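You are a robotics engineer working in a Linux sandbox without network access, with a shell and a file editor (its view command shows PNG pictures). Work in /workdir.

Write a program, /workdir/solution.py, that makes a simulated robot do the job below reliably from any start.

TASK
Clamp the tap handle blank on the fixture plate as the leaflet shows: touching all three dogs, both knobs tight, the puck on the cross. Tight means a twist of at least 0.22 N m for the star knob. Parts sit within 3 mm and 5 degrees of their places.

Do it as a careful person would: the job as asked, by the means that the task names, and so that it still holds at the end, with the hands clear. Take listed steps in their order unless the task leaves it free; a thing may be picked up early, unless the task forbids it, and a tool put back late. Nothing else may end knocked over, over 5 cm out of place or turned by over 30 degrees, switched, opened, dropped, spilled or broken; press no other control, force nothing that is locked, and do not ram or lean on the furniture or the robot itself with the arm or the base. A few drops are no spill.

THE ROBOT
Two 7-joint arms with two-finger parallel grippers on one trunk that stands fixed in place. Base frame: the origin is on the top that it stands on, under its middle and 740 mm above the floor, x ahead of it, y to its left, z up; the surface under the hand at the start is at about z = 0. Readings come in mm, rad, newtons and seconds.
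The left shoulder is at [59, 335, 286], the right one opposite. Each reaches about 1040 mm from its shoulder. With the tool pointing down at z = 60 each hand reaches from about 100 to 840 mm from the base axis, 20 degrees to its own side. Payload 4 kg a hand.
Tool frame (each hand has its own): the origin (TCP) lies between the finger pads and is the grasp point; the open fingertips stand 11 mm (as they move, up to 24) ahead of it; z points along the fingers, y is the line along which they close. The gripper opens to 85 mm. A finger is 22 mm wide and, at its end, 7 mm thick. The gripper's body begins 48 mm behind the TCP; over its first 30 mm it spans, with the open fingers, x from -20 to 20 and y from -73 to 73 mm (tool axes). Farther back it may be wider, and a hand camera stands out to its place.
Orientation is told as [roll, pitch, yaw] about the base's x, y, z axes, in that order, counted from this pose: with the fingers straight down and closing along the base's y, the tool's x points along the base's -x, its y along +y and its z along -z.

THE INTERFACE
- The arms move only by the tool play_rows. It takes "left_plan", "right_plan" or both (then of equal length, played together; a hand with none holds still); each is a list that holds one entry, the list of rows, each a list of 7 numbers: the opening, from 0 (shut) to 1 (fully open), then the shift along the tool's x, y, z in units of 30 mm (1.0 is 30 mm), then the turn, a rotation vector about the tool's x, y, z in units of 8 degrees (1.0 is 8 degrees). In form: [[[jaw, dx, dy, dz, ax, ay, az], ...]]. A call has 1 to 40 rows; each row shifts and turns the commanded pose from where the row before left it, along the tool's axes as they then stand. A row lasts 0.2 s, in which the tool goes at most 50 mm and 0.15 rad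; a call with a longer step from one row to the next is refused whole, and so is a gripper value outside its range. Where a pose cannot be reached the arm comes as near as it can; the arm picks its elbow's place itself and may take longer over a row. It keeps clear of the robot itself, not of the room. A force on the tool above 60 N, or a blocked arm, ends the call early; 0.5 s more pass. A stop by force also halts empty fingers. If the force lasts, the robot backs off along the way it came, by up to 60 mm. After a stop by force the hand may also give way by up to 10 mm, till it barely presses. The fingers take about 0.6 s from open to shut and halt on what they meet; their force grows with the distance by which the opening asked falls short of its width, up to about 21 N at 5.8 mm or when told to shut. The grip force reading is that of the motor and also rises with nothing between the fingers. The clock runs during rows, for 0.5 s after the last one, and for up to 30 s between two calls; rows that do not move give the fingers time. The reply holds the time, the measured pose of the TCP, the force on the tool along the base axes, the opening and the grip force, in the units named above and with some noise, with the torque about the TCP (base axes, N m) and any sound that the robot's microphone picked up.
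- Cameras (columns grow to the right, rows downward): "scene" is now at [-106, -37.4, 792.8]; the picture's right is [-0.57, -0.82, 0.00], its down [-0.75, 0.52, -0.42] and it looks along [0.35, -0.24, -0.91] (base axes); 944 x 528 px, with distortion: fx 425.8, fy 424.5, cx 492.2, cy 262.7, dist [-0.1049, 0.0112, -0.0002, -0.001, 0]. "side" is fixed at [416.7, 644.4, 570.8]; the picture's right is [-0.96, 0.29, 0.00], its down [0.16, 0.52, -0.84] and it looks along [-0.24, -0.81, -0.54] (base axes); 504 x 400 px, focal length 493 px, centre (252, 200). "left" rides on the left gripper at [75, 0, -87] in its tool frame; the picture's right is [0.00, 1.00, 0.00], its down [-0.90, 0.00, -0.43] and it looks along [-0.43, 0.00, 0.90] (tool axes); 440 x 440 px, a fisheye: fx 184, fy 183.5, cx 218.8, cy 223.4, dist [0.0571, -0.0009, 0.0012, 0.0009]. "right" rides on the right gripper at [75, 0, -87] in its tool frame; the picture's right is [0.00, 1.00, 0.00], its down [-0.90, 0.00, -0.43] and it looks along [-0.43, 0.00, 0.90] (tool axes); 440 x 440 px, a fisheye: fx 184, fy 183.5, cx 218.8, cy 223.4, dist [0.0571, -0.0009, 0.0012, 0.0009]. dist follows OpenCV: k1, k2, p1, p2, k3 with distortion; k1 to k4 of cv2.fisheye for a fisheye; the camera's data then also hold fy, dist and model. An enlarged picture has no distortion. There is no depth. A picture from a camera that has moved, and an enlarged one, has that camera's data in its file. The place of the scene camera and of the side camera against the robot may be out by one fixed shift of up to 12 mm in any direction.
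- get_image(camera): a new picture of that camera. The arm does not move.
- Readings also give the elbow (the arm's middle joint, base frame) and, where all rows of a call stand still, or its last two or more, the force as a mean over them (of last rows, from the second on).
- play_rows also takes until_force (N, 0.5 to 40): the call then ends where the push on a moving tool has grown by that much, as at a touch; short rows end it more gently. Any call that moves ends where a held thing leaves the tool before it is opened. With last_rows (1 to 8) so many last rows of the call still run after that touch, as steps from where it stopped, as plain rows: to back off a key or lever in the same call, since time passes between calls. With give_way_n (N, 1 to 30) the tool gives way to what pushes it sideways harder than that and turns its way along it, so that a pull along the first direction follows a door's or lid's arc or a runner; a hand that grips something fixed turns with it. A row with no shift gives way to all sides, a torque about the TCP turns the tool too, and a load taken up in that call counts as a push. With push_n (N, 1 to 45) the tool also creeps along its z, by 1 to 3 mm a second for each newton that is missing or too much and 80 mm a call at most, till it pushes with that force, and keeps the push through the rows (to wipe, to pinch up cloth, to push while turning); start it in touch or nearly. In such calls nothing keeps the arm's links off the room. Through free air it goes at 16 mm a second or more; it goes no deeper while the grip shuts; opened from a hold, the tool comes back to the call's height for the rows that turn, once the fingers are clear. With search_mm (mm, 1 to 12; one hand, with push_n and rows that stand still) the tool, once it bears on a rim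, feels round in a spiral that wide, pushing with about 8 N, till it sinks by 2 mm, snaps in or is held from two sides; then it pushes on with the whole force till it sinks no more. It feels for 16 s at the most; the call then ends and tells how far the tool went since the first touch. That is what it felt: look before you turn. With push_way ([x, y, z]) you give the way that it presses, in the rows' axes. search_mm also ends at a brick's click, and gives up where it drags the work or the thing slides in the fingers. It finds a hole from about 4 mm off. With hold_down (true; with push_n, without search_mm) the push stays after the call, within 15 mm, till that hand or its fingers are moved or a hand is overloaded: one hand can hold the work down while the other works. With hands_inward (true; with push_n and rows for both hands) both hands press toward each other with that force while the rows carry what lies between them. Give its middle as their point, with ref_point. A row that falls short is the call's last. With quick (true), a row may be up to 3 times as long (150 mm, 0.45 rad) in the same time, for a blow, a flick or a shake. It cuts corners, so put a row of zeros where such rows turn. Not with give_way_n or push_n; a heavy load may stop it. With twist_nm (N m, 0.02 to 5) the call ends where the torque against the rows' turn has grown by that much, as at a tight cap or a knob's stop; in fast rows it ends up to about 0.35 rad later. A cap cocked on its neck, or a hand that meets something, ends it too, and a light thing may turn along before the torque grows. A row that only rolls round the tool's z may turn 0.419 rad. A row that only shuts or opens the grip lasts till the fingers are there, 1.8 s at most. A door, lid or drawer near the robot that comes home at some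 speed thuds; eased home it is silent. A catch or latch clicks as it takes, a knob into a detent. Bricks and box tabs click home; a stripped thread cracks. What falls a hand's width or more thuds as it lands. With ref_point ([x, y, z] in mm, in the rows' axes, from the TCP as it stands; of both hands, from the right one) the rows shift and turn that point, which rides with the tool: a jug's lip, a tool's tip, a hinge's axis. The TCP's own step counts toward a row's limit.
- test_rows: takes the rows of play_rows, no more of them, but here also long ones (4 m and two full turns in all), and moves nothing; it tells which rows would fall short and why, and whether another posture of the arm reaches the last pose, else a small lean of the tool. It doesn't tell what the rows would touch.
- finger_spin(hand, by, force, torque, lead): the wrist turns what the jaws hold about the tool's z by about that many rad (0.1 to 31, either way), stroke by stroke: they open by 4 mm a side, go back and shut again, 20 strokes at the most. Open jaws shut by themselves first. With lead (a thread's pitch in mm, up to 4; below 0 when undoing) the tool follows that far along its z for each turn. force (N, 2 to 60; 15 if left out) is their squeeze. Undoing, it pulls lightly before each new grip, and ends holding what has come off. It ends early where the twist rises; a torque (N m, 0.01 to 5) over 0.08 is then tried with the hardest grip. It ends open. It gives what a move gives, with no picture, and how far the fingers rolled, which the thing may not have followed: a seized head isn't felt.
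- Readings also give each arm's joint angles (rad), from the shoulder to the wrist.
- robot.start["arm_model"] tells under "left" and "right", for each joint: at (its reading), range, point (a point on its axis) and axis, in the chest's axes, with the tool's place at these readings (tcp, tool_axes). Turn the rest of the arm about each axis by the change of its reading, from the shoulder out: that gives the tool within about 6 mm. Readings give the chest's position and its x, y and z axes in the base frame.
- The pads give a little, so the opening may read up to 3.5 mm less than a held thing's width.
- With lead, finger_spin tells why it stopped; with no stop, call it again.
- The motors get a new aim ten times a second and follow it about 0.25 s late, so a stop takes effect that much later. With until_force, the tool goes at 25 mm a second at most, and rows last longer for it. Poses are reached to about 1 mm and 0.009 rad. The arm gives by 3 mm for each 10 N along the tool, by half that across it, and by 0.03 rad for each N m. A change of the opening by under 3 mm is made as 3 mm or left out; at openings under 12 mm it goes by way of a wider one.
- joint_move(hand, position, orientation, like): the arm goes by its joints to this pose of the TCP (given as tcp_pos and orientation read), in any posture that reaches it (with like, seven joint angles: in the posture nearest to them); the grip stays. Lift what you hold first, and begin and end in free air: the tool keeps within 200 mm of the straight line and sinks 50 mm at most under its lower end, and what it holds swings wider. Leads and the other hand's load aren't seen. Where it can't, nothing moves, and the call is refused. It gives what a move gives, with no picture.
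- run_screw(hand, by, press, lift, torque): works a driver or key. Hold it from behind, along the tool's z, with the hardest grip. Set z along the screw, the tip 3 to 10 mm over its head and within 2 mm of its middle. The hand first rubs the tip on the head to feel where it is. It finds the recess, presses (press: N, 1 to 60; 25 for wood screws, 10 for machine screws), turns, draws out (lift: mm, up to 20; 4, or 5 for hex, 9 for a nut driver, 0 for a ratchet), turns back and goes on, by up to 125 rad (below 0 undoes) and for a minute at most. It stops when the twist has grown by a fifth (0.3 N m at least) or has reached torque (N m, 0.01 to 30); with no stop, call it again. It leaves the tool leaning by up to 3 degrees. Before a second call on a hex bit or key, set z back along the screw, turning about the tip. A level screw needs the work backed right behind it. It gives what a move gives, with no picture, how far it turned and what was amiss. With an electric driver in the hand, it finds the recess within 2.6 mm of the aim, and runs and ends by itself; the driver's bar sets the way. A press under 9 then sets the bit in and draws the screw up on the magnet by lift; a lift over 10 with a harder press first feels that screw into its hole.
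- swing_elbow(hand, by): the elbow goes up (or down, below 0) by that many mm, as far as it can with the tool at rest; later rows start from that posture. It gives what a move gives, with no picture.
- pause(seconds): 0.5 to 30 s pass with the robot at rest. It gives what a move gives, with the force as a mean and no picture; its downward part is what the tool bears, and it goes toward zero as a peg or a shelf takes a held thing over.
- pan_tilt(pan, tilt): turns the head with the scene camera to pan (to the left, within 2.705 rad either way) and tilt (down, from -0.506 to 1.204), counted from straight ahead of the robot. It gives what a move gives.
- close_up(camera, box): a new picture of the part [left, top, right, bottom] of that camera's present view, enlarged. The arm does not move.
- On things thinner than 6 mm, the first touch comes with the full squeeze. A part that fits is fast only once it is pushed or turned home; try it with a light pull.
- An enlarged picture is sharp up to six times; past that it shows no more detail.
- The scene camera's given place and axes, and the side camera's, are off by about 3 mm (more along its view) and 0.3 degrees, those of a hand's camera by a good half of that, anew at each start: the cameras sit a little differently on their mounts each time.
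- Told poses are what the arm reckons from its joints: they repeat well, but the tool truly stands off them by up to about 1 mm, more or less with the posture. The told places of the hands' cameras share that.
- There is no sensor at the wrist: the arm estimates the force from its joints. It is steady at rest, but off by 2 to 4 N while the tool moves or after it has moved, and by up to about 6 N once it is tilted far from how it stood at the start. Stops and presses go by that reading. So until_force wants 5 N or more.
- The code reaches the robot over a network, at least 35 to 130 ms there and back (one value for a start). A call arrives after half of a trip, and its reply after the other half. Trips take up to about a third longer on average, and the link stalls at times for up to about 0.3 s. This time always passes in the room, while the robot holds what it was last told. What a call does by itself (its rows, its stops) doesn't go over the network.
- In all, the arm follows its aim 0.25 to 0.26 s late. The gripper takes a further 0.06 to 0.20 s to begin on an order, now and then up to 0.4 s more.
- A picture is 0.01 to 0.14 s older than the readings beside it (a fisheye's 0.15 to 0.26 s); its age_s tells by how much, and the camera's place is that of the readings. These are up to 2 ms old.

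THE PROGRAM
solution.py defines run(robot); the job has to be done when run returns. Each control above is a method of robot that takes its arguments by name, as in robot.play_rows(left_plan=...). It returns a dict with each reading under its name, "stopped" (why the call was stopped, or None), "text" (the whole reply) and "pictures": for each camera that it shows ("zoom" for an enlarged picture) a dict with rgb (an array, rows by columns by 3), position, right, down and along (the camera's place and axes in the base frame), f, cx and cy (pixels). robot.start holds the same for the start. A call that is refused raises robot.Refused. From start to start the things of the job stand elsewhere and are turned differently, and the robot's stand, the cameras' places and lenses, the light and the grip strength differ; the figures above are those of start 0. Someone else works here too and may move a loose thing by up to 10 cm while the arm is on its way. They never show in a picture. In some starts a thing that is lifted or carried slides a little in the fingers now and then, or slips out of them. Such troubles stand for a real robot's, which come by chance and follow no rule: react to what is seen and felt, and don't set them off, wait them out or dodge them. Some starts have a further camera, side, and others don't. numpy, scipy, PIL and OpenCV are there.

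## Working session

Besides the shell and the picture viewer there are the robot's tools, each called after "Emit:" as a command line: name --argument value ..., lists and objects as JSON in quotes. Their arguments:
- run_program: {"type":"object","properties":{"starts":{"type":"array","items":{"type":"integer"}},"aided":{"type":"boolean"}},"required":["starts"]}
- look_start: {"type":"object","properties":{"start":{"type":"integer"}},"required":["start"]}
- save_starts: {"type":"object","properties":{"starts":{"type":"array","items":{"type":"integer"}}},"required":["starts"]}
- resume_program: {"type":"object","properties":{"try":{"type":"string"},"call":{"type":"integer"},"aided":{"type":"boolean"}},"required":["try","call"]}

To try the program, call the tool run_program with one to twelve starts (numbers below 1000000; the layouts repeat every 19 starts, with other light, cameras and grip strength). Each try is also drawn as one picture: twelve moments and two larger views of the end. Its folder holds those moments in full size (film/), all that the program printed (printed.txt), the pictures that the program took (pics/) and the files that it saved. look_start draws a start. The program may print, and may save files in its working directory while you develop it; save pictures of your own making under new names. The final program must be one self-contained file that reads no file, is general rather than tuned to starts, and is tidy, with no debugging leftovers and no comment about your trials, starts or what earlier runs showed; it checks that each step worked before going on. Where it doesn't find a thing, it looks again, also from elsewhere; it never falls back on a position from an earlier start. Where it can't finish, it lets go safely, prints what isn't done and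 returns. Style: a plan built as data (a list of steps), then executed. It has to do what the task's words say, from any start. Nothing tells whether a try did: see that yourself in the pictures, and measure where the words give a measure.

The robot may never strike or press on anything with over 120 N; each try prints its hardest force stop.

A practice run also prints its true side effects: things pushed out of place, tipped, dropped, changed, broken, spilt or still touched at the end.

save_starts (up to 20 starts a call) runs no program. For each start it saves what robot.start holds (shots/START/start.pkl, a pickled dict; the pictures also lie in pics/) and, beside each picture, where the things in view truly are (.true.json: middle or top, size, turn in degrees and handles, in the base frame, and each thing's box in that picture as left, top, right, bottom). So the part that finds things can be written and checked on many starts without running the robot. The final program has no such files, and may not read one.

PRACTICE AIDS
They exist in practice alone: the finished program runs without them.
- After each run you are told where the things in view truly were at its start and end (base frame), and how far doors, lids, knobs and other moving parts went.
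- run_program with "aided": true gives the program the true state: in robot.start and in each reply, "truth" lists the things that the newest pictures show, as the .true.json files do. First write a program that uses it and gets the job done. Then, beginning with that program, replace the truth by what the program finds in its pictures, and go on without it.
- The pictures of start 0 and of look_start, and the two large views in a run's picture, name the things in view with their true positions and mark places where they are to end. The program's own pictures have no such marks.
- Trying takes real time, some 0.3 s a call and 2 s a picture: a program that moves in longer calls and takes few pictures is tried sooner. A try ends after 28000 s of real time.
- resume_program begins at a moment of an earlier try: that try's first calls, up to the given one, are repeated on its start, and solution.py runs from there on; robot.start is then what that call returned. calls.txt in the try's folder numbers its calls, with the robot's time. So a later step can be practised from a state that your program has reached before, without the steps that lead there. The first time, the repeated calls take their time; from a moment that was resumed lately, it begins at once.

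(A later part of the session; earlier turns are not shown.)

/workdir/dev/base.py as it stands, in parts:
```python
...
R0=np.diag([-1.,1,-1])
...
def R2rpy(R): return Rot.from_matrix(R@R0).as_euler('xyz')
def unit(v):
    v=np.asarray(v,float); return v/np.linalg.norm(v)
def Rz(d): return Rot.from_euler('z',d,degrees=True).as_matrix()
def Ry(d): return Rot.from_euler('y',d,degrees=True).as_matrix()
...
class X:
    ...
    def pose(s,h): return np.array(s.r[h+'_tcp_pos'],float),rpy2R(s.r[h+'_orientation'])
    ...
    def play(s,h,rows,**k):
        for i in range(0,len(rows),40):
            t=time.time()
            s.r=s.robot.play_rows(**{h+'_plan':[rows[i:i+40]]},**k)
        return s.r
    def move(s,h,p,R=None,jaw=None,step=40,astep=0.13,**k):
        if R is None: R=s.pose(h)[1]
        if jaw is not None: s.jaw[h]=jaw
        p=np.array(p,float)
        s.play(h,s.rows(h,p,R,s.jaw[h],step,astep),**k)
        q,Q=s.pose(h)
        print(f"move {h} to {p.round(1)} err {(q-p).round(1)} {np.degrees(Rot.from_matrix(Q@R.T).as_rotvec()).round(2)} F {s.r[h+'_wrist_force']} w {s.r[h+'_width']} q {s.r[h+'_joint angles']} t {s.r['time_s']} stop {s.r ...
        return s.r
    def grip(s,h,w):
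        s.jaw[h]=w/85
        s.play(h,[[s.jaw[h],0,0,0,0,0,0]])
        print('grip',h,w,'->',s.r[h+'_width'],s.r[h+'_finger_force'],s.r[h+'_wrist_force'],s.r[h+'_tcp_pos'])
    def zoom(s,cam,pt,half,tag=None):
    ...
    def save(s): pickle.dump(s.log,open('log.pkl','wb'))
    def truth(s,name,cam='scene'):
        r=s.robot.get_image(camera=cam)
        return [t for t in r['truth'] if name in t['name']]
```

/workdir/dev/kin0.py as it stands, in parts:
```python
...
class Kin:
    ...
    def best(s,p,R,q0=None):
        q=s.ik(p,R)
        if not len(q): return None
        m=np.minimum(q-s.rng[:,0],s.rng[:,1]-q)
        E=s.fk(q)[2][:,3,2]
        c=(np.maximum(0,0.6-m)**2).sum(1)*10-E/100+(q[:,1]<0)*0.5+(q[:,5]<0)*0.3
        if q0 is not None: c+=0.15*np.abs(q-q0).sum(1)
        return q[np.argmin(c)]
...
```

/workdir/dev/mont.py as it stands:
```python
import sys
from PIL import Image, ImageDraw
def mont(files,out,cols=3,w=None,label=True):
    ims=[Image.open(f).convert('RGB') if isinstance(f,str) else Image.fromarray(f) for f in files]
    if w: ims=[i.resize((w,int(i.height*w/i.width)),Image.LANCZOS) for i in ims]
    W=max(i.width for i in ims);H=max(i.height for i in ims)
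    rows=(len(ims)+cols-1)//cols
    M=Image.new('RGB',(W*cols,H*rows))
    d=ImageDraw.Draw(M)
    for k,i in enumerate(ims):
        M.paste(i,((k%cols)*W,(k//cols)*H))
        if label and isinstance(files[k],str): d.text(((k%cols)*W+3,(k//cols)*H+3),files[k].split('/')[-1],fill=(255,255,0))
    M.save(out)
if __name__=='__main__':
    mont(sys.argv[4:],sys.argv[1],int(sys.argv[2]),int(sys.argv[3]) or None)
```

```bash
cd /workdir; cat >> dev/base.py <<'E'
sys.path.insert(0,'/workdir/dev')
from kin0 import Kin
np.set_printoptions(precision=2,suppress=True,linewidth=170)
def _go(s,h,p,R):
    if not hasattr(s,'kin'): s.kin={h:Kin(pickle.load(open('/workdir/shots/0/start.pkl','rb')),h) for h in('left','right')}
    p=np.array(p,float); q=s.kin[h].best(p,R,np.array(s.r[h+'_joint angles']))
    t=time.time()
    try:
        s.r=s.robot.joint_move(hand=h,position=[float(v) for v in p],orientation=[float(v) for v in R2rpy(R)],like=[float(v) for v in q])
    except s.robot.Refused as e:
        print('REFUSED',e); raise
    pp,Q=s.pose(h)
    print(f"go {h} {p} err {(pp-p).round(1)} {np.degrees(Rot.from_matrix(Q@R.T).as_rotvec()).round(2)} like {q} got {s.r[h+'_joint angles']} t {s.r['time_s']} real {time.time()-t:.1f} stop {s.r['stopped']}")
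X.go=_go
def _say(s,h):
    r=s.r; extra={k:v for k,v in r.items() if not k.startswith(('left_','right_','chest','head','pictures','text','truth','left joints','right joints'))}
    print('   ',h,r[h+'_tcp_pos'],r[h+'_orientation'],'F',r[h+'_wrist_force'],'T',r[h+'_ft_torque'],'w',r[h+'_width'],extra)
X.say=_say
E
cat > dev/e3.py <<'E'
def run(robot):
    x=X(robot)
    x.go('right',[420,-420,250],Rz(90)@R0)
    h='left'; R=Rz(0)@R0
    # gripper outline
    cam=robot.start['pictures']['scene']['position']
    P=np.array([300,-150,300.]); v=unit(cam-P)
    z=unit(np.cross(v,[1,0,0])); z=z if z[1]<0 else -z
    Rside=np.column_stack([np.cross(-v,z),-v,z])
    x.go(h,P,Rside); x.zoom('scene',P-z*70,150,'side85')
    x.grip(h,0); x.zoom('scene',P-z*70,150,'side0')
    x.go(h,[220,-200,120],R)
    x.move(h,[220,-200,50],R)
    x.move(h,[220,-200,25],R,step=3,until_force=5); x.say(h)
    x.r=robot.pause(seconds=1); x.say(h)
    x.move(h,x.pose(h)[0]+[0,0,1],R); x.move(h,x.pose(h)[0]+[0,0,1],R);x.move(h,x.pose(h)[0]+[0,0,1],R)
    x.move(h,[220,-200,120],R)
    x.grip(h,85)
    x.move(h,[295,-200,120],R); robot.get_image(camera=h); x.zoom(h,[220,-200,15],110,'plate')
    x.zoom(h,[242.5,-200,15],37,'hole')
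    x.zoom(h,[197.5,-110,45],45,'stud')
    # dog
    x.move(h,[287,19,120],R); x.grip(h,36)
    x.move(h,[287,19,12+14+5+24.3],R,until_force=8); x.grip(h,0); x.say(h)
    x.zoom(h,[287,19,35],45,'held')
    x.move(h,[287,19,130],R)
    x.zoom(h,[287,19,110],45,'held')
    x.move(h,[242.5,-65,130],R)
    x.zoom('side',[242.5,-65,110],42,'heldside')
    x.move(h,[242.5,-65,16+14+5+24.3+4],R)
    x.zoom(h,[242.5,-65,25],45,'overhole')
    x.play(h,[[0,0,0,0,0,0,0]]*5,push_n=10,search_mm=4); x.say(h); print(x.r['text'][:300])
    x.zoom(h,[242.5,-65,25],45,'in')
    x.grip(h,30); x.move(h,[242.5,-65,130],R)
    print(x.truth('dog','left'))
    x.save()
E
cat dev/base.py dev/e3.py > solution.py
```

```text
(no output)
```

Emit:
run_program --starts '[16]' --aided true

```text
start 16: the program crashed; ended at 12 s after 2 calls; force stops 0; side effects: none; picture: runs/006_start16/film.png
truly, at the start (base frame, mm): fixture plate middle [220.0, -200.0, 35.0], turned -90.0 degrees; brass stop dog middle [287.0, 19.0, 30.0], turned -143.0 degrees; brass stop dog middle [193.0, -8.0, 18.0], turned 140.0 degrees; brass stop dog middle [211.0, 26.0, 30.0], turned 59.0 degrees; fiberboard spoil strip middle [260.0, -605.0, 26.0], turned 0.0 degrees; walnut tap handle blank middle [260.0, -518.0, 34.0], turned 0.0 degrees; touch-off puck middle [352.0, 7.0, 16.0], turned 43.0 degrees; heel post middle [180.0, 91.0, 35.0], turned -139.0 degrees; clamp bar middle [200.0, -440.0, 28.0], turned -90.0 degrees; heel post middle [291.0, 163.0, 35.0], turned 172.0 degrees; clamp bar middle [320.0, -440.0, 28.0], turned -90.0 degrees; star knob middle [260.0, 103.0, 24.0], turned 178.0 degrees; star knob middle [351.0, 95.0, 12.0], turned -174.0 degrees; fixture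 leaflet middle [502.0, -162.0, 133.0], turned -94.0 degrees; pin board middle [225.0, 100.0, 14.0], turned -88.0 degrees
truly, at the end (base frame, mm): fixture plate middle [220.0, -200.0, 35.0], turned -90.0 degrees; brass stop dog middle [287.0, 19.0, 30.0], turned -143.0 degrees; brass stop dog middle [193.0, -8.0, 18.0], turned 140.0 degrees; brass stop dog middle [211.0, 26.0, 30.0], turned 59.0 degrees; fiberboard spoil strip middle [260.0, -605.0, 26.0], turned 0.0 degrees; walnut tap handle blank middle [260.0, -518.0, 34.0], turned 0.0 degrees; touch-off puck middle [352.0, 7.0, 16.0], turned 43.0 degrees; heel post middle [180.0, 91.0, 35.0], turned -139.0 degrees; clamp bar middle [200.0, -440.0, 28.0], turned -90.0 degrees; heel post middle [291.0, 163.0, 35.0], turned 172.0 degrees; clamp bar middle [320.0, -440.0, 28.0], turned -90.0 degrees; star knob middle [260.0, 103.0, 24.0], turned 178.0 degrees; star knob middle [351.0, 95.0, 12.0], turned -174.0 degrees; stock board middle [260.0, -520.0, 11.0], turned -90.0 degrees; fixture leaflet middle [502.0, -162.0, 133.0], turned -94.0 degrees; pin board middle [225.0, 100.0, 14.0], turned -88.0 degrees
go right [ 420. -420.  250.] err [-0.3  0.7  0.1] [ 0.11 -0.11  0.3 ] like [-0.25  0.21  0.    1.81 -0.    1.12 -1.32] got [-0.202, 0.209, 0.058, 1.817, -0.016, 1.115, -1.3] t 11.8 real 14.0 stop None
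REFUSED it found no way there; nothing moved
Traceback (most recent call last):
  File "solution.py", line 91, in run
    x.go(h,P,Rside); x.zoom('scene',P-z*70,150,'side85')
    ~~~~^^^^^^^^^^^
  File "solution.py", line 72, in _go
    s.r=s.robot.joint_move(hand=h,position=[float(v) for v in p],orientation=[float(v) for v in R2rpy(R)],like=[float(v) for v in q])
        ~~~~~~~~~~~~~~~~~~^^^^^^^^^^^^^^^^^^^^^^^^^^^^^^^^^^^^^^^^^^^^^^^^^^^^^^^^^^^^^^^^^^^^^^^^^^^^^^^^^^^^^^^^^^^^^^^^^^^^^^^^^^^
Refused: it found no way there; nothing moved
```

```bash
cd /workdir; python3 - <<'E'
s=open('dev/e3.py').read()
a=s.index("    # gripper outline"); b=s.index("    x.go(h,[220,-200,120],R)")
s=s[:a]+"    x.grip(h,0)\n"+s[b:]
s=s.replace("    x.save()","""    cam=robot.start['pictures']['scene']['position']
    P=np.array([250,-250,250.]); v=unit(cam-P)
    z=unit(np.cross(v,[1,0,0])); z=z if z[1]<0 else -z
    Rside=np.column_stack([np.cross(-v,z),-v,z])
    x.move('right',[500,-520,300])
    x.move(h,P,R); x.grip(h,0)
    x.move(h,P,Rside); x.zoom('scene',P-z*70,150,'side0')
    x.save()""")
open('dev/e3.py','w').write(s)
E
cat dev/base.py dev/e3.py > solution.py
```

```text
(no output)
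```

Emit:
run_program --starts '[16]' --aided true

```text
start 16: the program ran to its end; ended at 57 s after 37 calls; force stops 0; side effects: none; picture: runs/007_start16/film.png
truly, at the start (base frame, mm): fixture plate middle [220.0, -200.0, 35.0], turned -90.0 degrees; brass stop dog middle [287.0, 19.0, 30.0], turned -143.0 degrees; brass stop dog middle [193.0, -8.0, 18.0], turned 140.0 degrees; brass stop dog middle [211.0, 26.0, 30.0], turned 59.0 degrees; fiberboard spoil strip middle [260.0, -605.0, 26.0], turned 0.0 degrees; walnut tap handle blank middle [260.0, -518.0, 34.0], turned 0.0 degrees; touch-off puck middle [352.0, 7.0, 16.0], turned 43.0 degrees; heel post middle [180.0, 91.0, 35.0], turned -139.0 degrees; clamp bar middle [200.0, -440.0, 28.0], turned -90.0 degrees; heel post middle [291.0, 163.0, 35.0], turned 172.0 degrees; clamp bar middle [320.0, -440.0, 28.0], turned -90.0 degrees; star knob middle [260.0, 103.0, 24.0], turned 178.0 degrees; star knob middle [351.0, 95.0, 12.0], turned -174.0 degrees; fixture leaflet middle [502.0, -162.0, 133.0], turned -94.0 degrees; pin board middle [225.0, 100.0, 14.0], turned -88.0 degrees
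truly, at the end (base frame, mm): fixture plate middle [220.0, -200.0, 35.0], turned -90.0 degrees; brass stop dog middle [245.0, -65.0, 22.0], turned -144.0 degrees; brass stop dog middle [193.0, -8.0, 18.0], turned 140.0 degrees; brass stop dog middle [211.0, 26.0, 30.0], turned 59.0 degrees; fiberboard spoil strip middle [260.0, -605.0, 26.0], turned 0.0 degrees; walnut tap handle blank middle [260.0, -518.0, 34.0], turned 0.0 degrees; touch-off puck middle [352.0, 7.0, 16.0], turned 43.0 degrees; heel post middle [180.0, 91.0, 35.0], turned -139.0 degrees; clamp bar middle [200.0, -440.0, 28.0], turned -90.0 degrees; heel post middle [291.0, 163.0, 35.0], turned 172.0 degrees; clamp bar middle [320.0, -440.0, 28.0], turned -90.0 degrees; star knob middle [260.0, 103.0, 24.0], turned 178.0 degrees; star knob middle [351.0, 95.0, 12.0], turned -174.0 degrees; fixture leaflet middle [502.0, -162.0, 133.0], turned -94.0 degrees; stock board middle [260.0, -520.0, 11.0], turned -90.0 degrees; pin board middle [225.0, 100.0, 14.0], turned -88.0 degrees
None, 'time_s': 35.0}
move left to [287.  19. 130.] err [-0.3 -0.2  0.9] [ 0.   -0.11  0.11] F [-0.1, 0.2, 1.2] w 15.6 q [0.873, 0.421, -0.087, 1.972, 0.056, 0.749, 2.147] t 36.0 stop None
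move left to [242.5 -65.  130. ] err [ 0.3 -0.8 -1.2] [-0.17  0.11  0.11] F [-1.0, 0.6, 2.2] w 15.6 q [1.054, 0.517, -0.113, 1.808, 0.072, 0.819, 1.937] t 37.3 stop None
move left to [242.5 -65.   63.3] err [-0.1  1.6 -0.1] [ 0.    0.29 -0.4 ] F [-0.6, -0.3, 2.2] w 15.6 q [1.07, 0.634, -0.089, 1.874, 0.082, 0.639, 1.941] t 38.3 stop None
    left [245.3, -65.4, 47.7] [0.007, -0.005, -0.002] F [0.2, 1.6, 3.7] T [-0.31, 0.15, 0.06] w 15.6 {'stopped': 'stopped in row 5 (left hand): it sank and bears again, or is held from two sides; the commanded pose is now the measured one', 'time_s': 46.1, 'the left tool went since the first touch': [3.1, -0.6, -13.8], 'stopped in row 5 (left hand)': 'it sank and bears again, or is held from two sides; the commanded pose is now the measured one'}
time_s: 46.1
left_tcp_pos: [245.3, -65.4, 47.7]
left_orientation: [0.007, -0.005, -0.002]
left_wrist_force: [0.2, 1.6, 3.7]
left_mean force: [-1.19, 1.05, 9.33]
left_ft_torque: [-0.31, 0.15, 0.06]
left_width: 15.6
left_finger_force: 30.6
left_joint angles: [1.075, 0.672, -0.087, 1.871, 0.108, 0.607,
grip left 30 -> 29.6 0.0 [0.1, 1.7, 3.2] [245.3, -65.3, 47.6]
move left to [242.5 -65.  130. ] err [0.6 0.4 0.5] [-0.17 -0.11 -0.11] F [0.1, -0.3, 2.3] w 29.6 q [1.037, 0.511, -0.136, 1.812, 0.091, 0.82, 1.925] t 48.5 stop None
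[{'name': 'brass stop dog', 'centre': [245.0, -65.0, 22.0], 'size': [16.0, 16.0, 36.0], 'yaw': -144.0, 'tilt': 0, 'foot_top_z': [4.0, 40.0]}, {'name': 'brass stop dog', 'centre': [193.0, -8.0, 18.0], 'size': [16.0, 16.0, 36.0], 'yaw': 140.0, 'tilt': 0, 'foot_top_z': [0.0, 36.0]}, {'name': 'brass stop dog', 'centre': [211.0, 26.0, 30.0], 'size': [16.0, 16.0, 36.0], 'yaw': 59.0, 'tilt': 0, 'foot_top_z': [12.0, 48.0]}]
move right to [ 500. -520.  300.] err [ 0.1 -0.6  0.4] [0.06 0.11 0.  ] F [1.5, -1.4, 0.6] w 85.2 q [-0.337, 0.417, 0.12, 1.347, -0.052, 1.381, -1.117] t 50.0 stop None
move left to [ 250. -250.  250.] err [ 0.3 -0.8  0.2] [ 0.4   0.11 -0.  ] F [-1.0, 0.3, 1.5] w 29.6 q [1.204, 0.799, -0.127, 0.841, 0.091, 1.511, 1.843] t 51.8 stop None
grip left 0 -> 0.0 24.9 [-1.3, 0.5, 2.0] [250.1, -251.0, 249.5]
move left to [ 250. -250.  250.] err [1.1 1.3 0.6] [-0.32  0.06  0.31] F [-0.1, -0.4, -0.6] w 0.0 q [0.59, 1.309, -0.525, 2.072, 0.906, -1.703, 2.613] t 57.3 stop None
```

```bash
cd /workdir; cut -c1-420 runs/007_start16/printed.txt | head -48; P=runs/007_start16/pics; python3 dev/mont.py pics/a.png 4 440 $(ls $P/*.png | grep -v 000_ )
```

```text
go right [ 420. -420.  250.] err [-0.3  0.7  0.1] [ 0.11 -0.11  0.3 ] like [-0.25  0.21  0.    1.81 -0.    1.12 -1.32] got [-0.202, 0.209, 0.058, 1.817, -0.016, 1.115, -1.3] t 11.8 real 8.1 stop None
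grip left 0 -> 0.0 24.8 [-0.1, 0.0, 0.0] [443.3, 122.7, 305.8]
go left [ 220. -200.  120.] err [-0.3  0.6 -0.5] [0.11 0.   0.11] like [ 1.28  0.75 -0.    1.38  0.    1.02  1.87] got [1.251, 0.749, -0.045, 1.375, 0.037, 1.019, 1.836] t 16.9 real 3.7 stop None
move left to [ 220. -200.   50.] err [ 0.7 -1.   0.8] [0.   0.   0.17] F [-1.3, 1.1, 3.2] w 0.0 q [1.244, 0.85, -0.056, 1.428, 0.056, 0.866, 1.822] t 17.8 stop None
move left to [ 220. -200.   25.] err [-0.3 -0.6 16.9] [ 0.   0.  -0.4] F [-2.3, 1.3, 2.7] w 0.0 q [1.241, 0.864, -0.061, 1.435, 0.061, 0.846, 1.826] t 19.6 stop stopped in row 6 (left hand): the force on the tool changed by as much as was asked; the commanded pose now lies on the row's line, as far along as the tool got
    left [219.7, -200.6, 41.9] [0.0, 0.0, -0.007] F [-2.3, 1.3, 2.7] T [-0.1, -0.18, 0.05] w 0.0 {'stopped': "stopped in row 6 (left hand): the force on the tool changed by as much as was asked; the commanded pose now lies on the row's line, as far along as the tool got", 'time_s': 19.6, 'stopped in row 6 (left hand)': "the force on the tool changed by as much as was asked; the commanded pose now lies on the row's li
    left [219.9, -200.8, 41.9] [0.0, 0.0, -0.007] F [-2.0, 0.8, 2.1] T [-0.12, -0.19, 0.04] w 0.0 {'stopped': None, 'time_s': 21.1}
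move left to [ 219.9 -200.8   42.9] err [ 0.   0.  -0.1] [0.   0.   0.23] F [-1.6, 0.6, 1.9] w 0.0 q [1.243, 0.862, -0.059, 1.435, 0.059, 0.846, 1.819] t 21.9 stop None
move left to [ 219.9 -200.8   43.8] err [-0.1  0.   0.2] [0.   0.   0.11] F [-2.0, 0.8, 1.5] w 0.0 q [1.243, 0.86, -0.059, 1.433, 0.059, 0.85, 1.819] t 22.7 stop None
move left to [ 219.8 -200.8   45. ] err [0.2 0.  0.1] [0.   0.   0.23] F [-1.6, 0.4, 1.3] w 0.0 q [1.243, 0.859, -0.059, 1.433, 0.059, 0.852, 1.819] t 23.4 stop None
move left to [ 220. -200.  120.] err [0.4 0.7 0.5] [-0.11  0.   -0.29] F [-0.1, 0.2, 2.4] w 0.0 q [1.227, 0.749, -0.086, 1.379, 0.068, 1.016, 1.822] t 24.6 stop None
grip left 85 -> 85.2 0.0 [-0.1, 0.2, 2.5] [220.3, -199.3, 120.2]
move left to [ 295. -200.  120.] err [-0.8 -0.4 -0.2] [ 0.    0.17 -0.4 ] F [-1.0, -0.3, 2.4] w 85.2 q [1.112, 0.806, -0.075, 1.257, 0.058, 1.08, 1.958] t 27.1 stop None
move left to [287.  19. 120.] err [-0.9  0.1 -0.2] [-0.29 -0.    0.11] F [-0.8, -0.5, 2.3] w 85.2 q [0.857, 0.442, -0.106, 1.991, 0.066, 0.709, 2.136] t 29.3 stop None
grip left 36 -> 36.9 0.2 [-1.1, -0.6, 2.3] [286.2, 18.9, 119.6]
move left to [287.   19.   55.3] err [0.5 0.8 0.2] [-0.06 -0.    0.11] F [-0.9, -0.4, 2.9] w 36.9 q [0.894, 0.579, -0.054, 2.049, 0.058, 0.515, 2.15] t 33.8 stop None
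grip left 0 -> 15.6 30.7 [-0.3, 0.4, 2.5] [287.1, 19.9, 55.7]
    left [287.1, 19.9, 55.7] [0.003, -0.004, 0.002] F [-0.3, 0.4, 2.5] T [-0.13, -0.06, 0.0] w 15.6 {'stopped': None, 'time_s': 35.0}
move left to [287.  19. 130.] err [-0.3 -0.2  0.9] [ 0.   -0.11  0.11] F [-0.1, 0.2, 1.2] w 15.6 q [0.873, 0.421, -0.087, 1.972, 0.056, 0.749, 2.147] t 36.0 stop None
move left to [242.5 -65.  130. ] err [ 0.3 -0.8 -1.2] [-0.17  0.11  0.11] F [-1.0, 0.6, 2.2] w 15.6 q [1.054, 0.517, -0.113, 1.808, 0.072, 0.819, 1.937] t 37.3 stop None
move left to [242.5 -65.   63.3] err [-0.1  1.6 -0.1] [ 0.    0.29 -0.4 ] F [-0.6, -0.3, 2.2] w 15.6 q [1.07, 0.634, -0.089, 1.874, 0.082, 0.639, 1.941] t 38.3 stop None
    left [245.3, -65.4, 47.7] [0.007, -0.005, -0.002] F [0.2, 1.6, 3.7] T [-0.31, 0.15, 0.06] w 15.6 {'stopped': 'stopped in row 5 (left hand): it sank and bears again, or is held from two sides; the commanded pose is now the measured one', 'time_s': 46.1, 'the left tool went since the first touch': [3.1, -0.6, -13.8], 'stopped in row 5 (left hand)': 'it sank and bears again, or is held from two sides; the commanded 
time_s: 46.1
left_tcp_pos: [245.3, -65.4, 47.7]
left_orientation: [0.007, -0.005, -0.002]
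left_wrist_force: [0.2, 1.6, 3.7]
left_mean force: [-1.19, 1.05, 9.33]
left_ft_torque: [-0.31, 0.15, 0.06]
left_width: 15.6
left_finger_force: 30.6
left_joint angles: [1.075, 0.672, -0.087, 1.871, 0.108, 0.607,
grip left 30 -> 29.6 0.0 [0.1, 1.7, 3.2] [245.3, -65.3, 47.6]
move left to [242.5 -65.  130. ] err [0.6 0.4 0.5] [-0.17 -0.11 -0.11] F [0.1, -0.3, 2.3] w 29.6 q [1.037, 0.511, -0.136, 1.812, 0.091, 0.82, 1.925] t 48.5 stop None
[{'name': 'brass stop dog', 'centre': [245.0, -65.0, 22.0], 'size': [16.0, 16.0, 36.0], 'yaw': -144.0, 'tilt': 0, 'foot_top_z': [4.0, 40.0]}, {'name': 'brass stop dog', 'centre': [193.0, -8.0, 18.0], 'size': [16.0, 16.0, 36.0], 'yaw': 140.0, 'tilt': 0, 'foot_top_z': [0.0, 36.0]}, {'name': 'brass stop dog', 'centre': [211.0, 26.0, 30.0], 'size': [16.0, 16.0, 36.0], 'yaw': 59.0, 'tilt': 0, 'foot_top_z': [12.0, 48.0]}]
move right to [ 500. -520.  300.] err [ 0.1 -0.6  0.4] [0.06 0.11 0.  ] F [1.5, -1.4, 0.6] w 85.2 q [-0.337, 0.417, 0.12, 1.347, -0.052, 1.381, -1.117] t 50.0 stop None
move left to [ 250. -250.  250.] err [ 0.3 -0.8  0.2] [ 0.4   0.11 -0.  ] F [-1.0, 0.3, 1.5] w 29.6 q [1.204, 0.799, -0.127, 0.841, 0.091, 1.511, 1.843] t 51.8 stop None
grip left 0 -> 0.0 24.9 [-1.3, 0.5, 2.0] [250.1, -251.0, 249.5]
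move left to [ 250. -250.  250.] err [1.1 1.3 0.6] [-0.32  0.06  0.31] F [-0.1, -0.4, -0.6] w 0.0 q [0.59, 1.309, -0.525, 2.072, 0.906, -1.703, 2.613] t 57.3 stop None
```

View /workdir/pics/a.png

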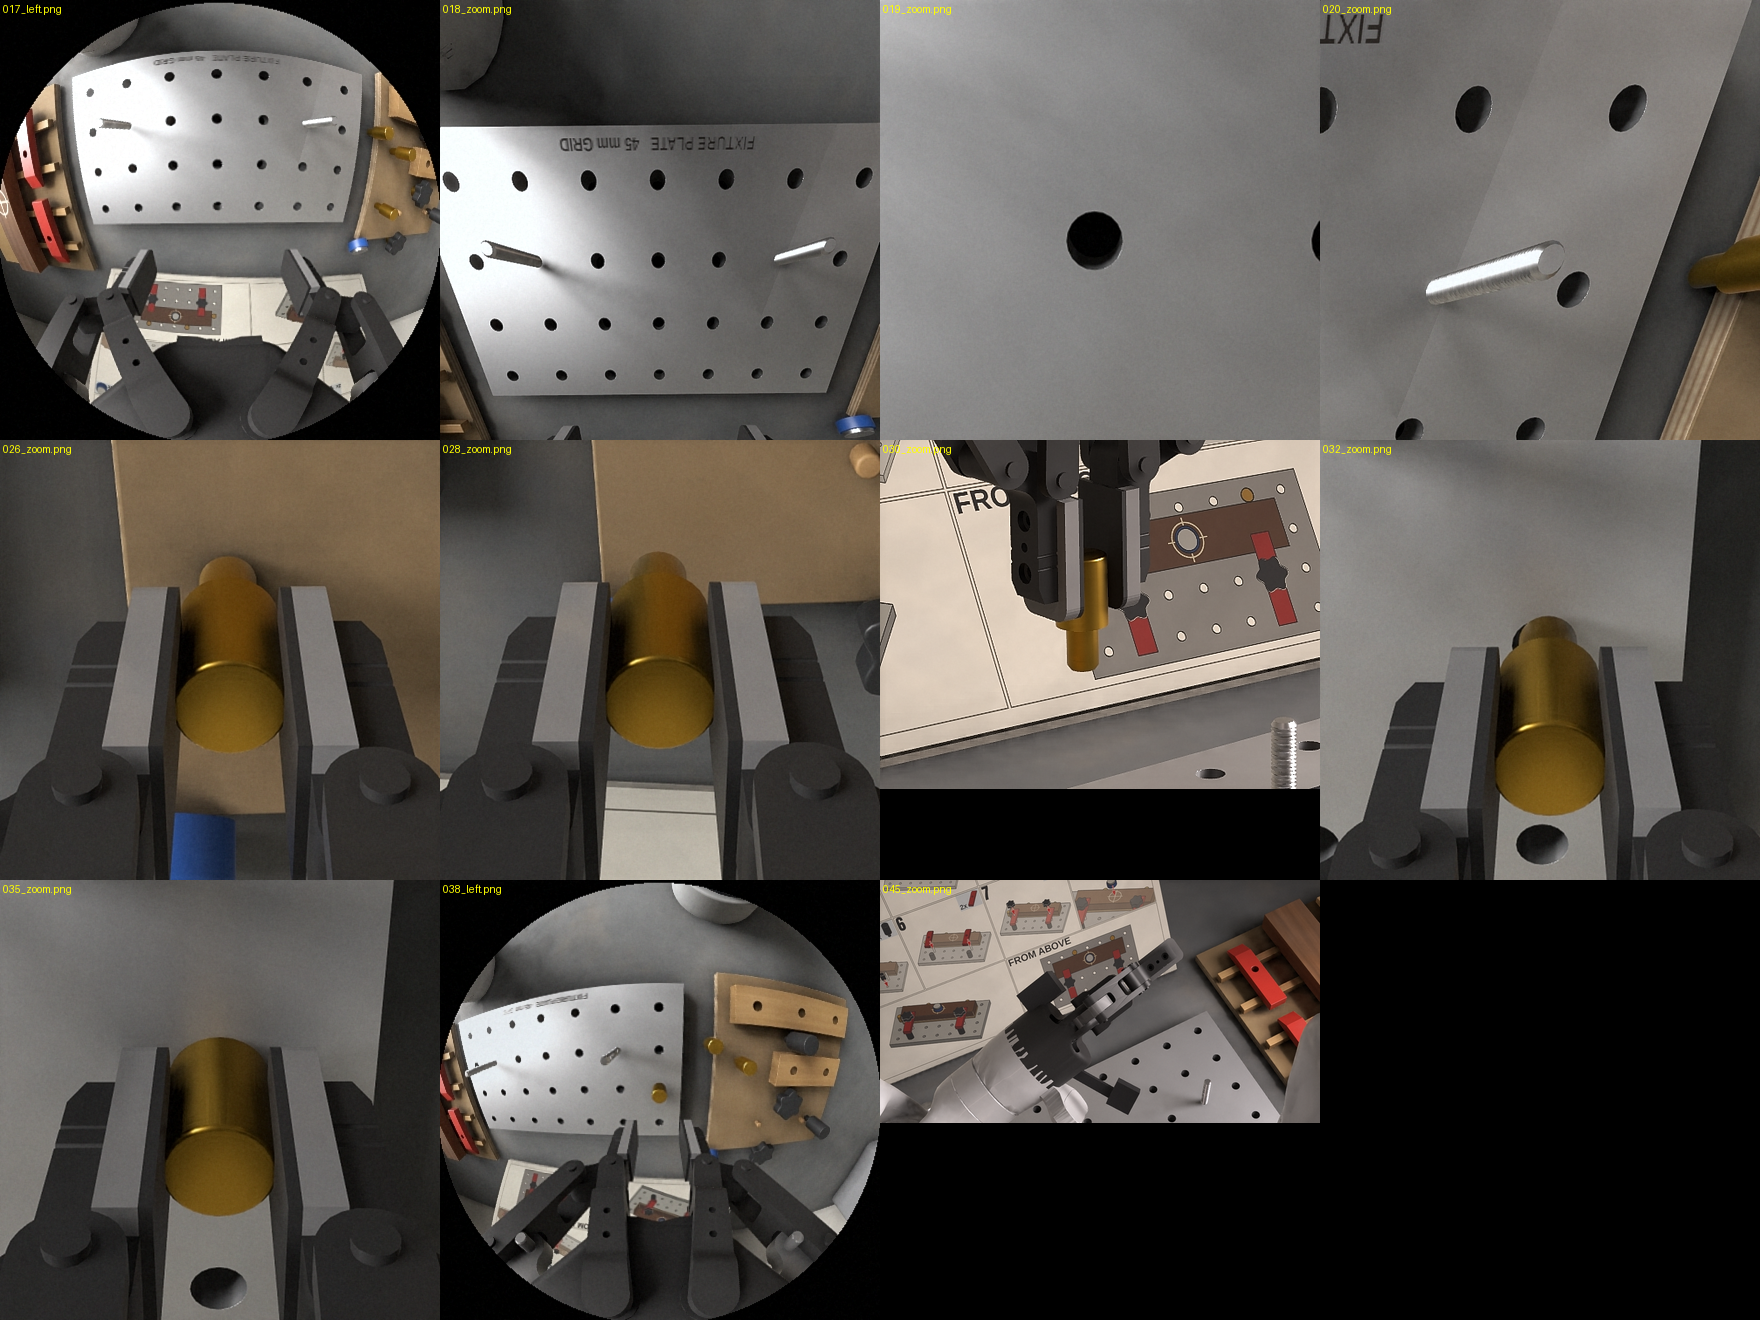

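```bash
cd /workdir; cat > dev/ov.py <<'E'
import pickle,numpy as np,cv2
from PIL import Image
def proj(pic,P):
    v=(np.asarray(P,float)-pic['position'])@np.array([pic['right'],pic['down'],pic['along']]).T
    return v[...,:2]/v[...,2:]*pic['f']+[pic['cx'],pic['cy']]
def toolview(e,h,ax,xr,zr,s=4,off=0):
    p,R=e['pose'][h]
    a,z=np.meshgrid(np.arange(*zr,1/s),np.arange(*xr,1/s))
    P=p+a[...,None]*R[:,2]+z[...,None]*R[:,ax]+off*R[:,1-ax]
    uv=proj(e['pic'],P).astype(np.float32)
    im=cv2.remap(e['pic']['rgb'],uv[...,0],uv[...,1],cv2.INTER_LINEAR)
    im=(255*(im/255.)**0.6).astype(np.uint8)
    for k in range(zr[0],zr[1],20):
        cv2.line(im,((k-zr[0])*s,0),((k-zr[0])*s,im.shape[0]),(0,255,0),1); cv2.putText(im,str(k),((k-zr[0])*s+2,12),0,.4,(255,255,0))
    for k in range(xr[0],xr[1],20):
        cv2.line(im,(0,(k-xr[0])*s),(im.shape[1],(k-xr[0])*s),(0,255,0),1); cv2.putText(im,str(k),(2,(k-xr[0])*s+12),0,.4,(255,255,0))
    return im
E
python3 - <<'E'
import sys; sys.path.insert(0,'dev')
from ov import *; from mont import mont
L=pickle.load(open('runs/007_start16/log.pkl','rb'))
a=toolview(L[-1],'left',0,(-80,120),(-180,40),3)
L=pickle.load(open('runs/005_start2/log.pkl','rb'))
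d={e['tag']:e for e in L}
b=toolview(d['front85'],'left',1,(-100,100),(-180,40),3)
c=toolview(d['front22'],'left',1,(-60,60),(-80,40),5)
e=toolview(d['front50'],'left',1,(-60,60),(-80,40),5)
mont([a,b,c,e],'pics/a.png',2)
E
```

```text
(no output)
```

View /workdir/pics/a.png

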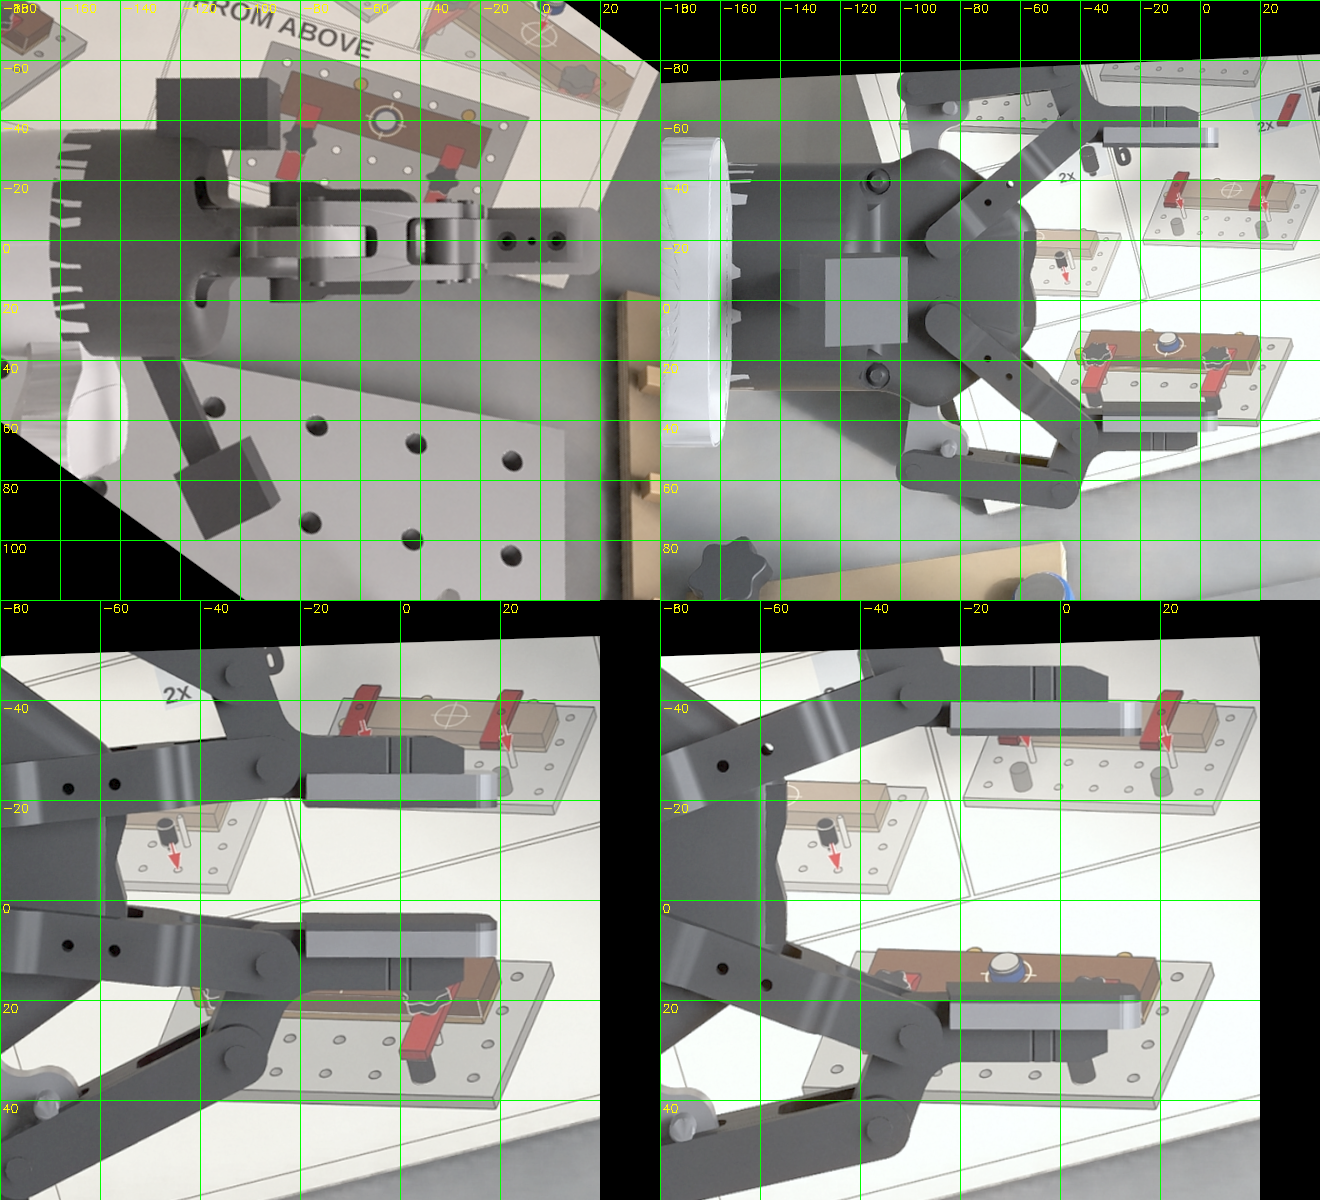

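```bash
cd /workdir; cat >> dev/base.py <<'E'
import builtins
_logf=open('log.txt','a')
def print(*a,**k):
    builtins.print(*a,file=_logf,flush=True)
def tip(w): return 10.5+np.sqrt(57.1**2-(37.5-(85-w)/2)**2)-43.4
def _fine(s,h,p,R):
    s.move(h,p,R); s.move(h,p,R)
X.fine=_fine
def _say(s,h):
    r=s.r; extra={k:v for k,v in r.items() if not k.startswith(('left_','right_','chest','head','pictures','text','truth','left joints','right joints','stopped in'))}
    print('   SAY',h,r[h+'_tcp_pos'],r[h+'_orientation'],'F',r[h+'_wrist_force'],'T',r[h+'_ft_torque'],'w',r[h+'_width'],extra)
X.say=_say
E
cat > dev/e4.py <<'E'
def run(robot):
    x=X(robot)
    def PL(u,v,z): return np.array([220+v,-200-u,z],float)
    Z=np.array([0,0,1.])
    # right: look at rack
    h='right'
    x.go(h,[380,-480,160],R0); x.zoom(h,[260,-500,25],120,'rack'); x.zoom(h,[320,-440,34],60,'bar')
    h='left'; R=R0
    x.move(h,[330,100,200],R); x.zoom(h,[225,100,12],90,'board')
    def peg(p,z0,d,u,v,R=R0):
        x.move(h,[*p,130],R,jaw=(d+16)/85); x.move(h,[*p,z0+14+5+tip(d)],R); x.grip(h,0); x.move(h,[*p,130],R)
        x.move(h,PL(u,v,130),R); x.fine(h,PL(u,v,18+14+5+tip(d)+3),R)
        x.play(h,[[0,0,0,0,0,0,0]]*3,push_n=10,search_mm=4); x.say(h); x.grip(h,d+10); x.move(h,PL(u,v,130),R)
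    peg([287,19],12,16,-135,25); peg([211,26],12,16,-45,70); peg([193,-8],0,16,90,70)
    x.move(h,[330,150,200],R)
    h='right'
    def board(c,zb,zt,dz):
        Rp=Ry(15)@R0; Rq=Rz(90)@Rp
        g=np.array([*c,zb+dz+3])-Rp[:,2]*tip(55)
        x.go(h,g+Z*70,Rp); x.grip(h,68); x.move(h,g,Rp); x.grip(h,0); x.say(h); x.move(h,g+Z*90,Rp); x.zoom(h,g+Z*80,110,'held')
        g=PL(-2+2,34.5-2,zt+dz+3)-Rq[:,2]*tip(55)
        x.go(h,g+Z*90,Rq); x.move(h,g+Z*4,Rq); x.move(h,g-Z*3,Rq,step=1.5,until_force=6); x.say(h)
        x.move(h,x.pose(h)[0]+[2.3,2.3,0.6],Rq,step=1); x.say(h)
        x.grip(h,66); x.move(h,g+Z*90,Rq); x.zoom(h,PL(0,30,30),150,'put')
    board([260,-605],22,18,1.5); board([260,-518],22,26,8)
    x.go(h,[380,-480,160],Ry(20)@R0)
    h='left'
    peg([180,91],12,22,-90,-65); peg([291,163],12,22,90,-65,Rz(20)@R0)
    print(x.truth('',h))
    x.move(h,[330,150,200],R)
    x.save()
E
cat dev/base.py dev/e4.py > solution.py
```

```text
(no output)
```

Emit:
run_program --starts '[16]' --aided true

```text
start 16: the program ran to its end; ended at 195 s after 85 calls; force stops 0; side effects: none; picture: runs/008_start16/film.png
truly, at the start (base frame, mm): fixture plate middle [220.0, -200.0, 35.0], turned -90.0 degrees; brass stop dog middle [287.0, 19.0, 30.0], turned -143.0 degrees; brass stop dog middle [193.0, -8.0, 18.0], turned 140.0 degrees; brass stop dog middle [211.0, 26.0, 30.0], turned 59.0 degrees; fiberboard spoil strip middle [260.0, -605.0, 26.0], turned 0.0 degrees; walnut tap handle blank middle [260.0, -518.0, 34.0], turned 0.0 degrees; touch-off puck middle [352.0, 7.0, 16.0], turned 43.0 degrees; heel post middle [180.0, 91.0, 35.0], turned -139.0 degrees; clamp bar middle [200.0, -440.0, 28.0], turned -90.0 degrees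; heel post middle [291.0, 163.0, 35.0], turned 172.0 degrees; clamp bar middle [320.0, -440.0, 28.0], turned -90.0 degrees; star knob middle [260.0, 103.0, 24.0], turned 178.0 degrees; star knob middle [351.0, 95.0, 12.0], turned -174.0 degrees; fixture leaflet middle [502.0, -162.0, 133.0], turned -94.0 degrees; pin board middle [225.0, 100.0, 14.0], turned -88.0 degrees
truly, at the end (base frame, mm): fixture plate middle [220.0, -200.0, 35.0], turned -90.0 degrees; brass stop dog middle [245.0, -65.0, 22.0], turned -140.0 degrees; brass stop dog middle [290.0, -290.0, 22.0], turned 135.0 degrees; brass stop dog middle [290.0, -155.0, 22.0], turned 59.0 degrees; fiberboard spoil strip middle [254.0, -198.0, 22.0], turned 90.0 degrees; walnut tap handle blank middle [254.0, -198.0, 38.0], turned 89.0 degrees; touch-off puck middle [352.0, 7.0, 16.0], turned 43.0 degrees; heel post middle [155.0, -110.0, 27.0], turned -135.0 degrees; clamp bar middle [201.0, -440.0, 28.0], turned -90.0 degrees; heel post middle [181.0, -201.0, 29.0], turned 167.0 degrees; clamp bar middle [321.0, -440.0, 28.0], turned -90.0 degrees; star knob middle [260.0, 103.0, 24.0], turned 178.0 degrees; star knob middle [351.0, 95.0, 12.0], turned -174.0 degrees; stock board middle [260.0, -520.0, 11.0], turned -90.0 degrees; pin board middle [225.0, 100.0, 14.0], turned -88.0 degrees; fixture leaflet middle [506.0, -158.0, 133.0], turned -93.0 degrees
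```

```bash
cd /workdir; R=$(ls -d runs/* | tail -1); grep -E "SAY|REFUSED|^go" $R/log.txt | cut -c1-330; tail -1 $R/calls.txt; python3 - <<'E'
import sys; sys.path.insert(0,'dev')
from ov import *; from mont import mont
import glob
L=pickle.load(open(sorted(glob.glob('runs/*'))[-1]+'/log.pkl','rb'))
def ortho(pic,xr,yr,z,s,g=10):
    X,Y=np.meshgrid(np.arange(*xr,1/s),np.arange(*yr,1/s))
    uv=proj(pic,np.stack([X,Y,X*0+z],-1)).astype(np.float32)
    im=cv2.remap(pic['rgb'],uv[...,0],uv[...,1],cv2.INTER_LINEAR)
    for k in range(xr[0],xr[1],g):
        cv2.line(im,(int((k-xr[0])*s),0),(int((k-xr[0])*s),im.shape[0]),(0,255,0),1); cv2.putText(im,str(k),(int((k-xr[0])*s)+2,12),0,.35,(255,255,0))
    for k in range(yr[0],yr[1],g):
        cv2.line(im,(0,int((k-yr[0])*s)),(im.shape[1],int((k-yr[0])*s)),(0,255,0),1); cv2.putText(im,str(k),(2,int((k-yr[0])*s)+12),0,.35,(255,255,0))
    return im
mont([ortho(L[0]['pic'],(100,420),(-660,-380),22,2,20),ortho(L[1]['pic'],(260,380),(-490,-390),34,5.3),ortho(L[2]['pic'],(85,365),(-20,220),28,2.3,20),L[-1]['pic']['rgb']],'pics/a.png',2)
E
```

```text
go right [ 380. -480.  160.] err [ 0.  -0.2 -0.4] [0.11 0.17 0.17] like [ 0.1   0.35  0.7   2.05 -0.3   0.84 -2.37] got [0.103, 0.354, 0.705, 2.044, -0.304, 0.85, -2.363] t 14.8 real 15.2 stop None
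   SAY left [245.5, -64.8, 47.6] [-0.002, -0.003, 0.059] F [-2.6, 0.9, 8.2] T [-0.14, -0.06, 0.01] w 15.6 {'stopped': None, 'time_s': 41.8, 'the left tool went since the first touch': [0.5, -0.1, 0.0]}
   SAY left [288.0, -154.4, 46.9] [-0.021, -0.033, 0.012] F [-0.7, -1.0, 2.2] T [0.08, -0.08, 0.16] w 15.6 {'stopped': 'stopped in row 3 (left hand): it sank and bears again, or is held from two sides; the commanded pose is now the measured one', 'time_s': 61.5, 'the left tool went since the first touch': [-1.4, 0.7, 0.2]}
   SAY left [288.6, -289.3, 47.2] [-0.017, -0.021, 0.015] F [-1.2, -0.7, 3.5] T [-0.07, -0.12, 0.06] w 15.9 {'stopped': 'stopped in row 3 (left hand): it sank and bears again, or is held from two sides; the commanded pose is now the measured one', 'time_s': 82.3, 'the left tool went since the first touch': [-1.1, 1.1, 0.1]}
go right [ 265.07 -605.    115.41] err [-0.1  0.  -0.3] [0.17 0.13 0.07] like [-0.4   0.52  0.51  1.98 -0.06  0.87 -2.22] got [-0.387, 0.525, 0.536, 1.979, -0.075, 0.873, -2.203] t 89.6 real 2.9 stop None
   SAY right [265.1, -604.8, 46.2] [0.002, 0.262, 0.002] F [1.4, -0.5, 0.0] T [0.17, 0.1, 0.1] w 54.8 {'stopped': None, 'time_s': 93.4}
go right [ 252.5  -194.93  131.41] err [-0.5  0.   0.5] [ 0.1  -0.17  0.06] like [ 1.45  0.32  0.76  2.3  -0.03  0.78 -2.24] got [1.422, 0.311, 0.723, 2.299, -0.005, 0.777, -2.272] t 100.0 real 8.5 stop None
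   SAY right [252.5, -194.8, 42.4] [0.002, 0.264, 1.571] F [2.0, -2.6, 1.4] T [0.2, 0.22, -0.1] w 54.8 {'stopped': "stopped in row 5 (right hand): the force on the tool changed by as much as was asked; the commanded pose now lies on the row's line, as far along as the tool got", 'time_s': 102.7}
   SAY right [254.6, -192.8, 43.4] [-0.002, 0.259, 1.569] F [1.9, -1.5, -1.5] T [0.21, 0.11, -0.06] w 54.8 {'stopped': None, 'time_s': 104.0}
go right [ 265.07 -518.    121.91] err [-0.2 -0.6 -0.4] [ 0.17  0.01 -0.04] like [-0.13  0.42  0.61  2.15 -0.09  0.84 -2.36] got [-0.112, 0.429, 0.632, 2.147, -0.106, 0.845, -2.34] t 111.3 real 6.2 stop None
   SAY right [264.3, -518.2, 52.3] [0.0, 0.261, -0.002] F [-0.1, -1.3, 1.4] T [0.58, -0.13, 0.11] w 54.8 {'stopped': None, 'time_s': 115.2}
go right [ 252.5  -194.93  145.91] err [-0.3 -0.2 -0.3] [0.1  0.   0.01] like [ 0.84  0.24  0.    2.25  0.23  0.86 -2.58] got [0.855, 0.234, 0.023, 2.257, 0.223, 0.857, -2.567] t 119.5 real 5.1 stop None
   SAY right [252.7, -194.9, 56.5] [0.0, 0.26, 1.569] F [0.8, -0.7, -2.0] T [0.15, 0.02, -0.02] w 54.8 {'stopped': "stopped in row 5 (right hand): the force on the tool changed by as much as was asked; the commanded pose now lies on the row's line, as far along as the tool got", 'time_s': 122.4}
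   SAY right [254.8, -193.0, 56.7] [0.004, 0.262, 1.574] F [-0.8, -1.4, -2.7] T [0.16, -0.09, -0.03] w 54.8 {'stopped': None, 'time_s': 123.8}
go right [ 380. -480.  160.] err [-0.4 -0.8 -0.1] [-0.   -0.   -0.11] like [-0.02  0.55  0.48  1.75 -0.09  1.21 -2.62] got [-0.005, 0.55, 0.501, 1.756, -0.101, 1.211, -2.611] t 129.1 real 2.8 stop None
   SAY left [155.8, -109.4, 47.2] [-0.008, 0.003, 0.068] F [-5.9, -2.4, 13.1] T [-0.16, 0.02, 0.02] w 22.0 {'stopped': None, 'time_s': 155.6, 'the left tool went since the first touch': [0.6, 0.8, 0.0]}
   SAY left [172.9, -231.1, 60.5] [-0.005, 0.0, 0.333] F [0.4, 2.5, 8.5] T [-0.17, -0.33, -0.04] w 22.0 {'stopped': None, 'time_s': 189.2, 'the left tool went since the first touch': [1.0, 0.1, 0.0]}
85 194.6 s play_rows
```

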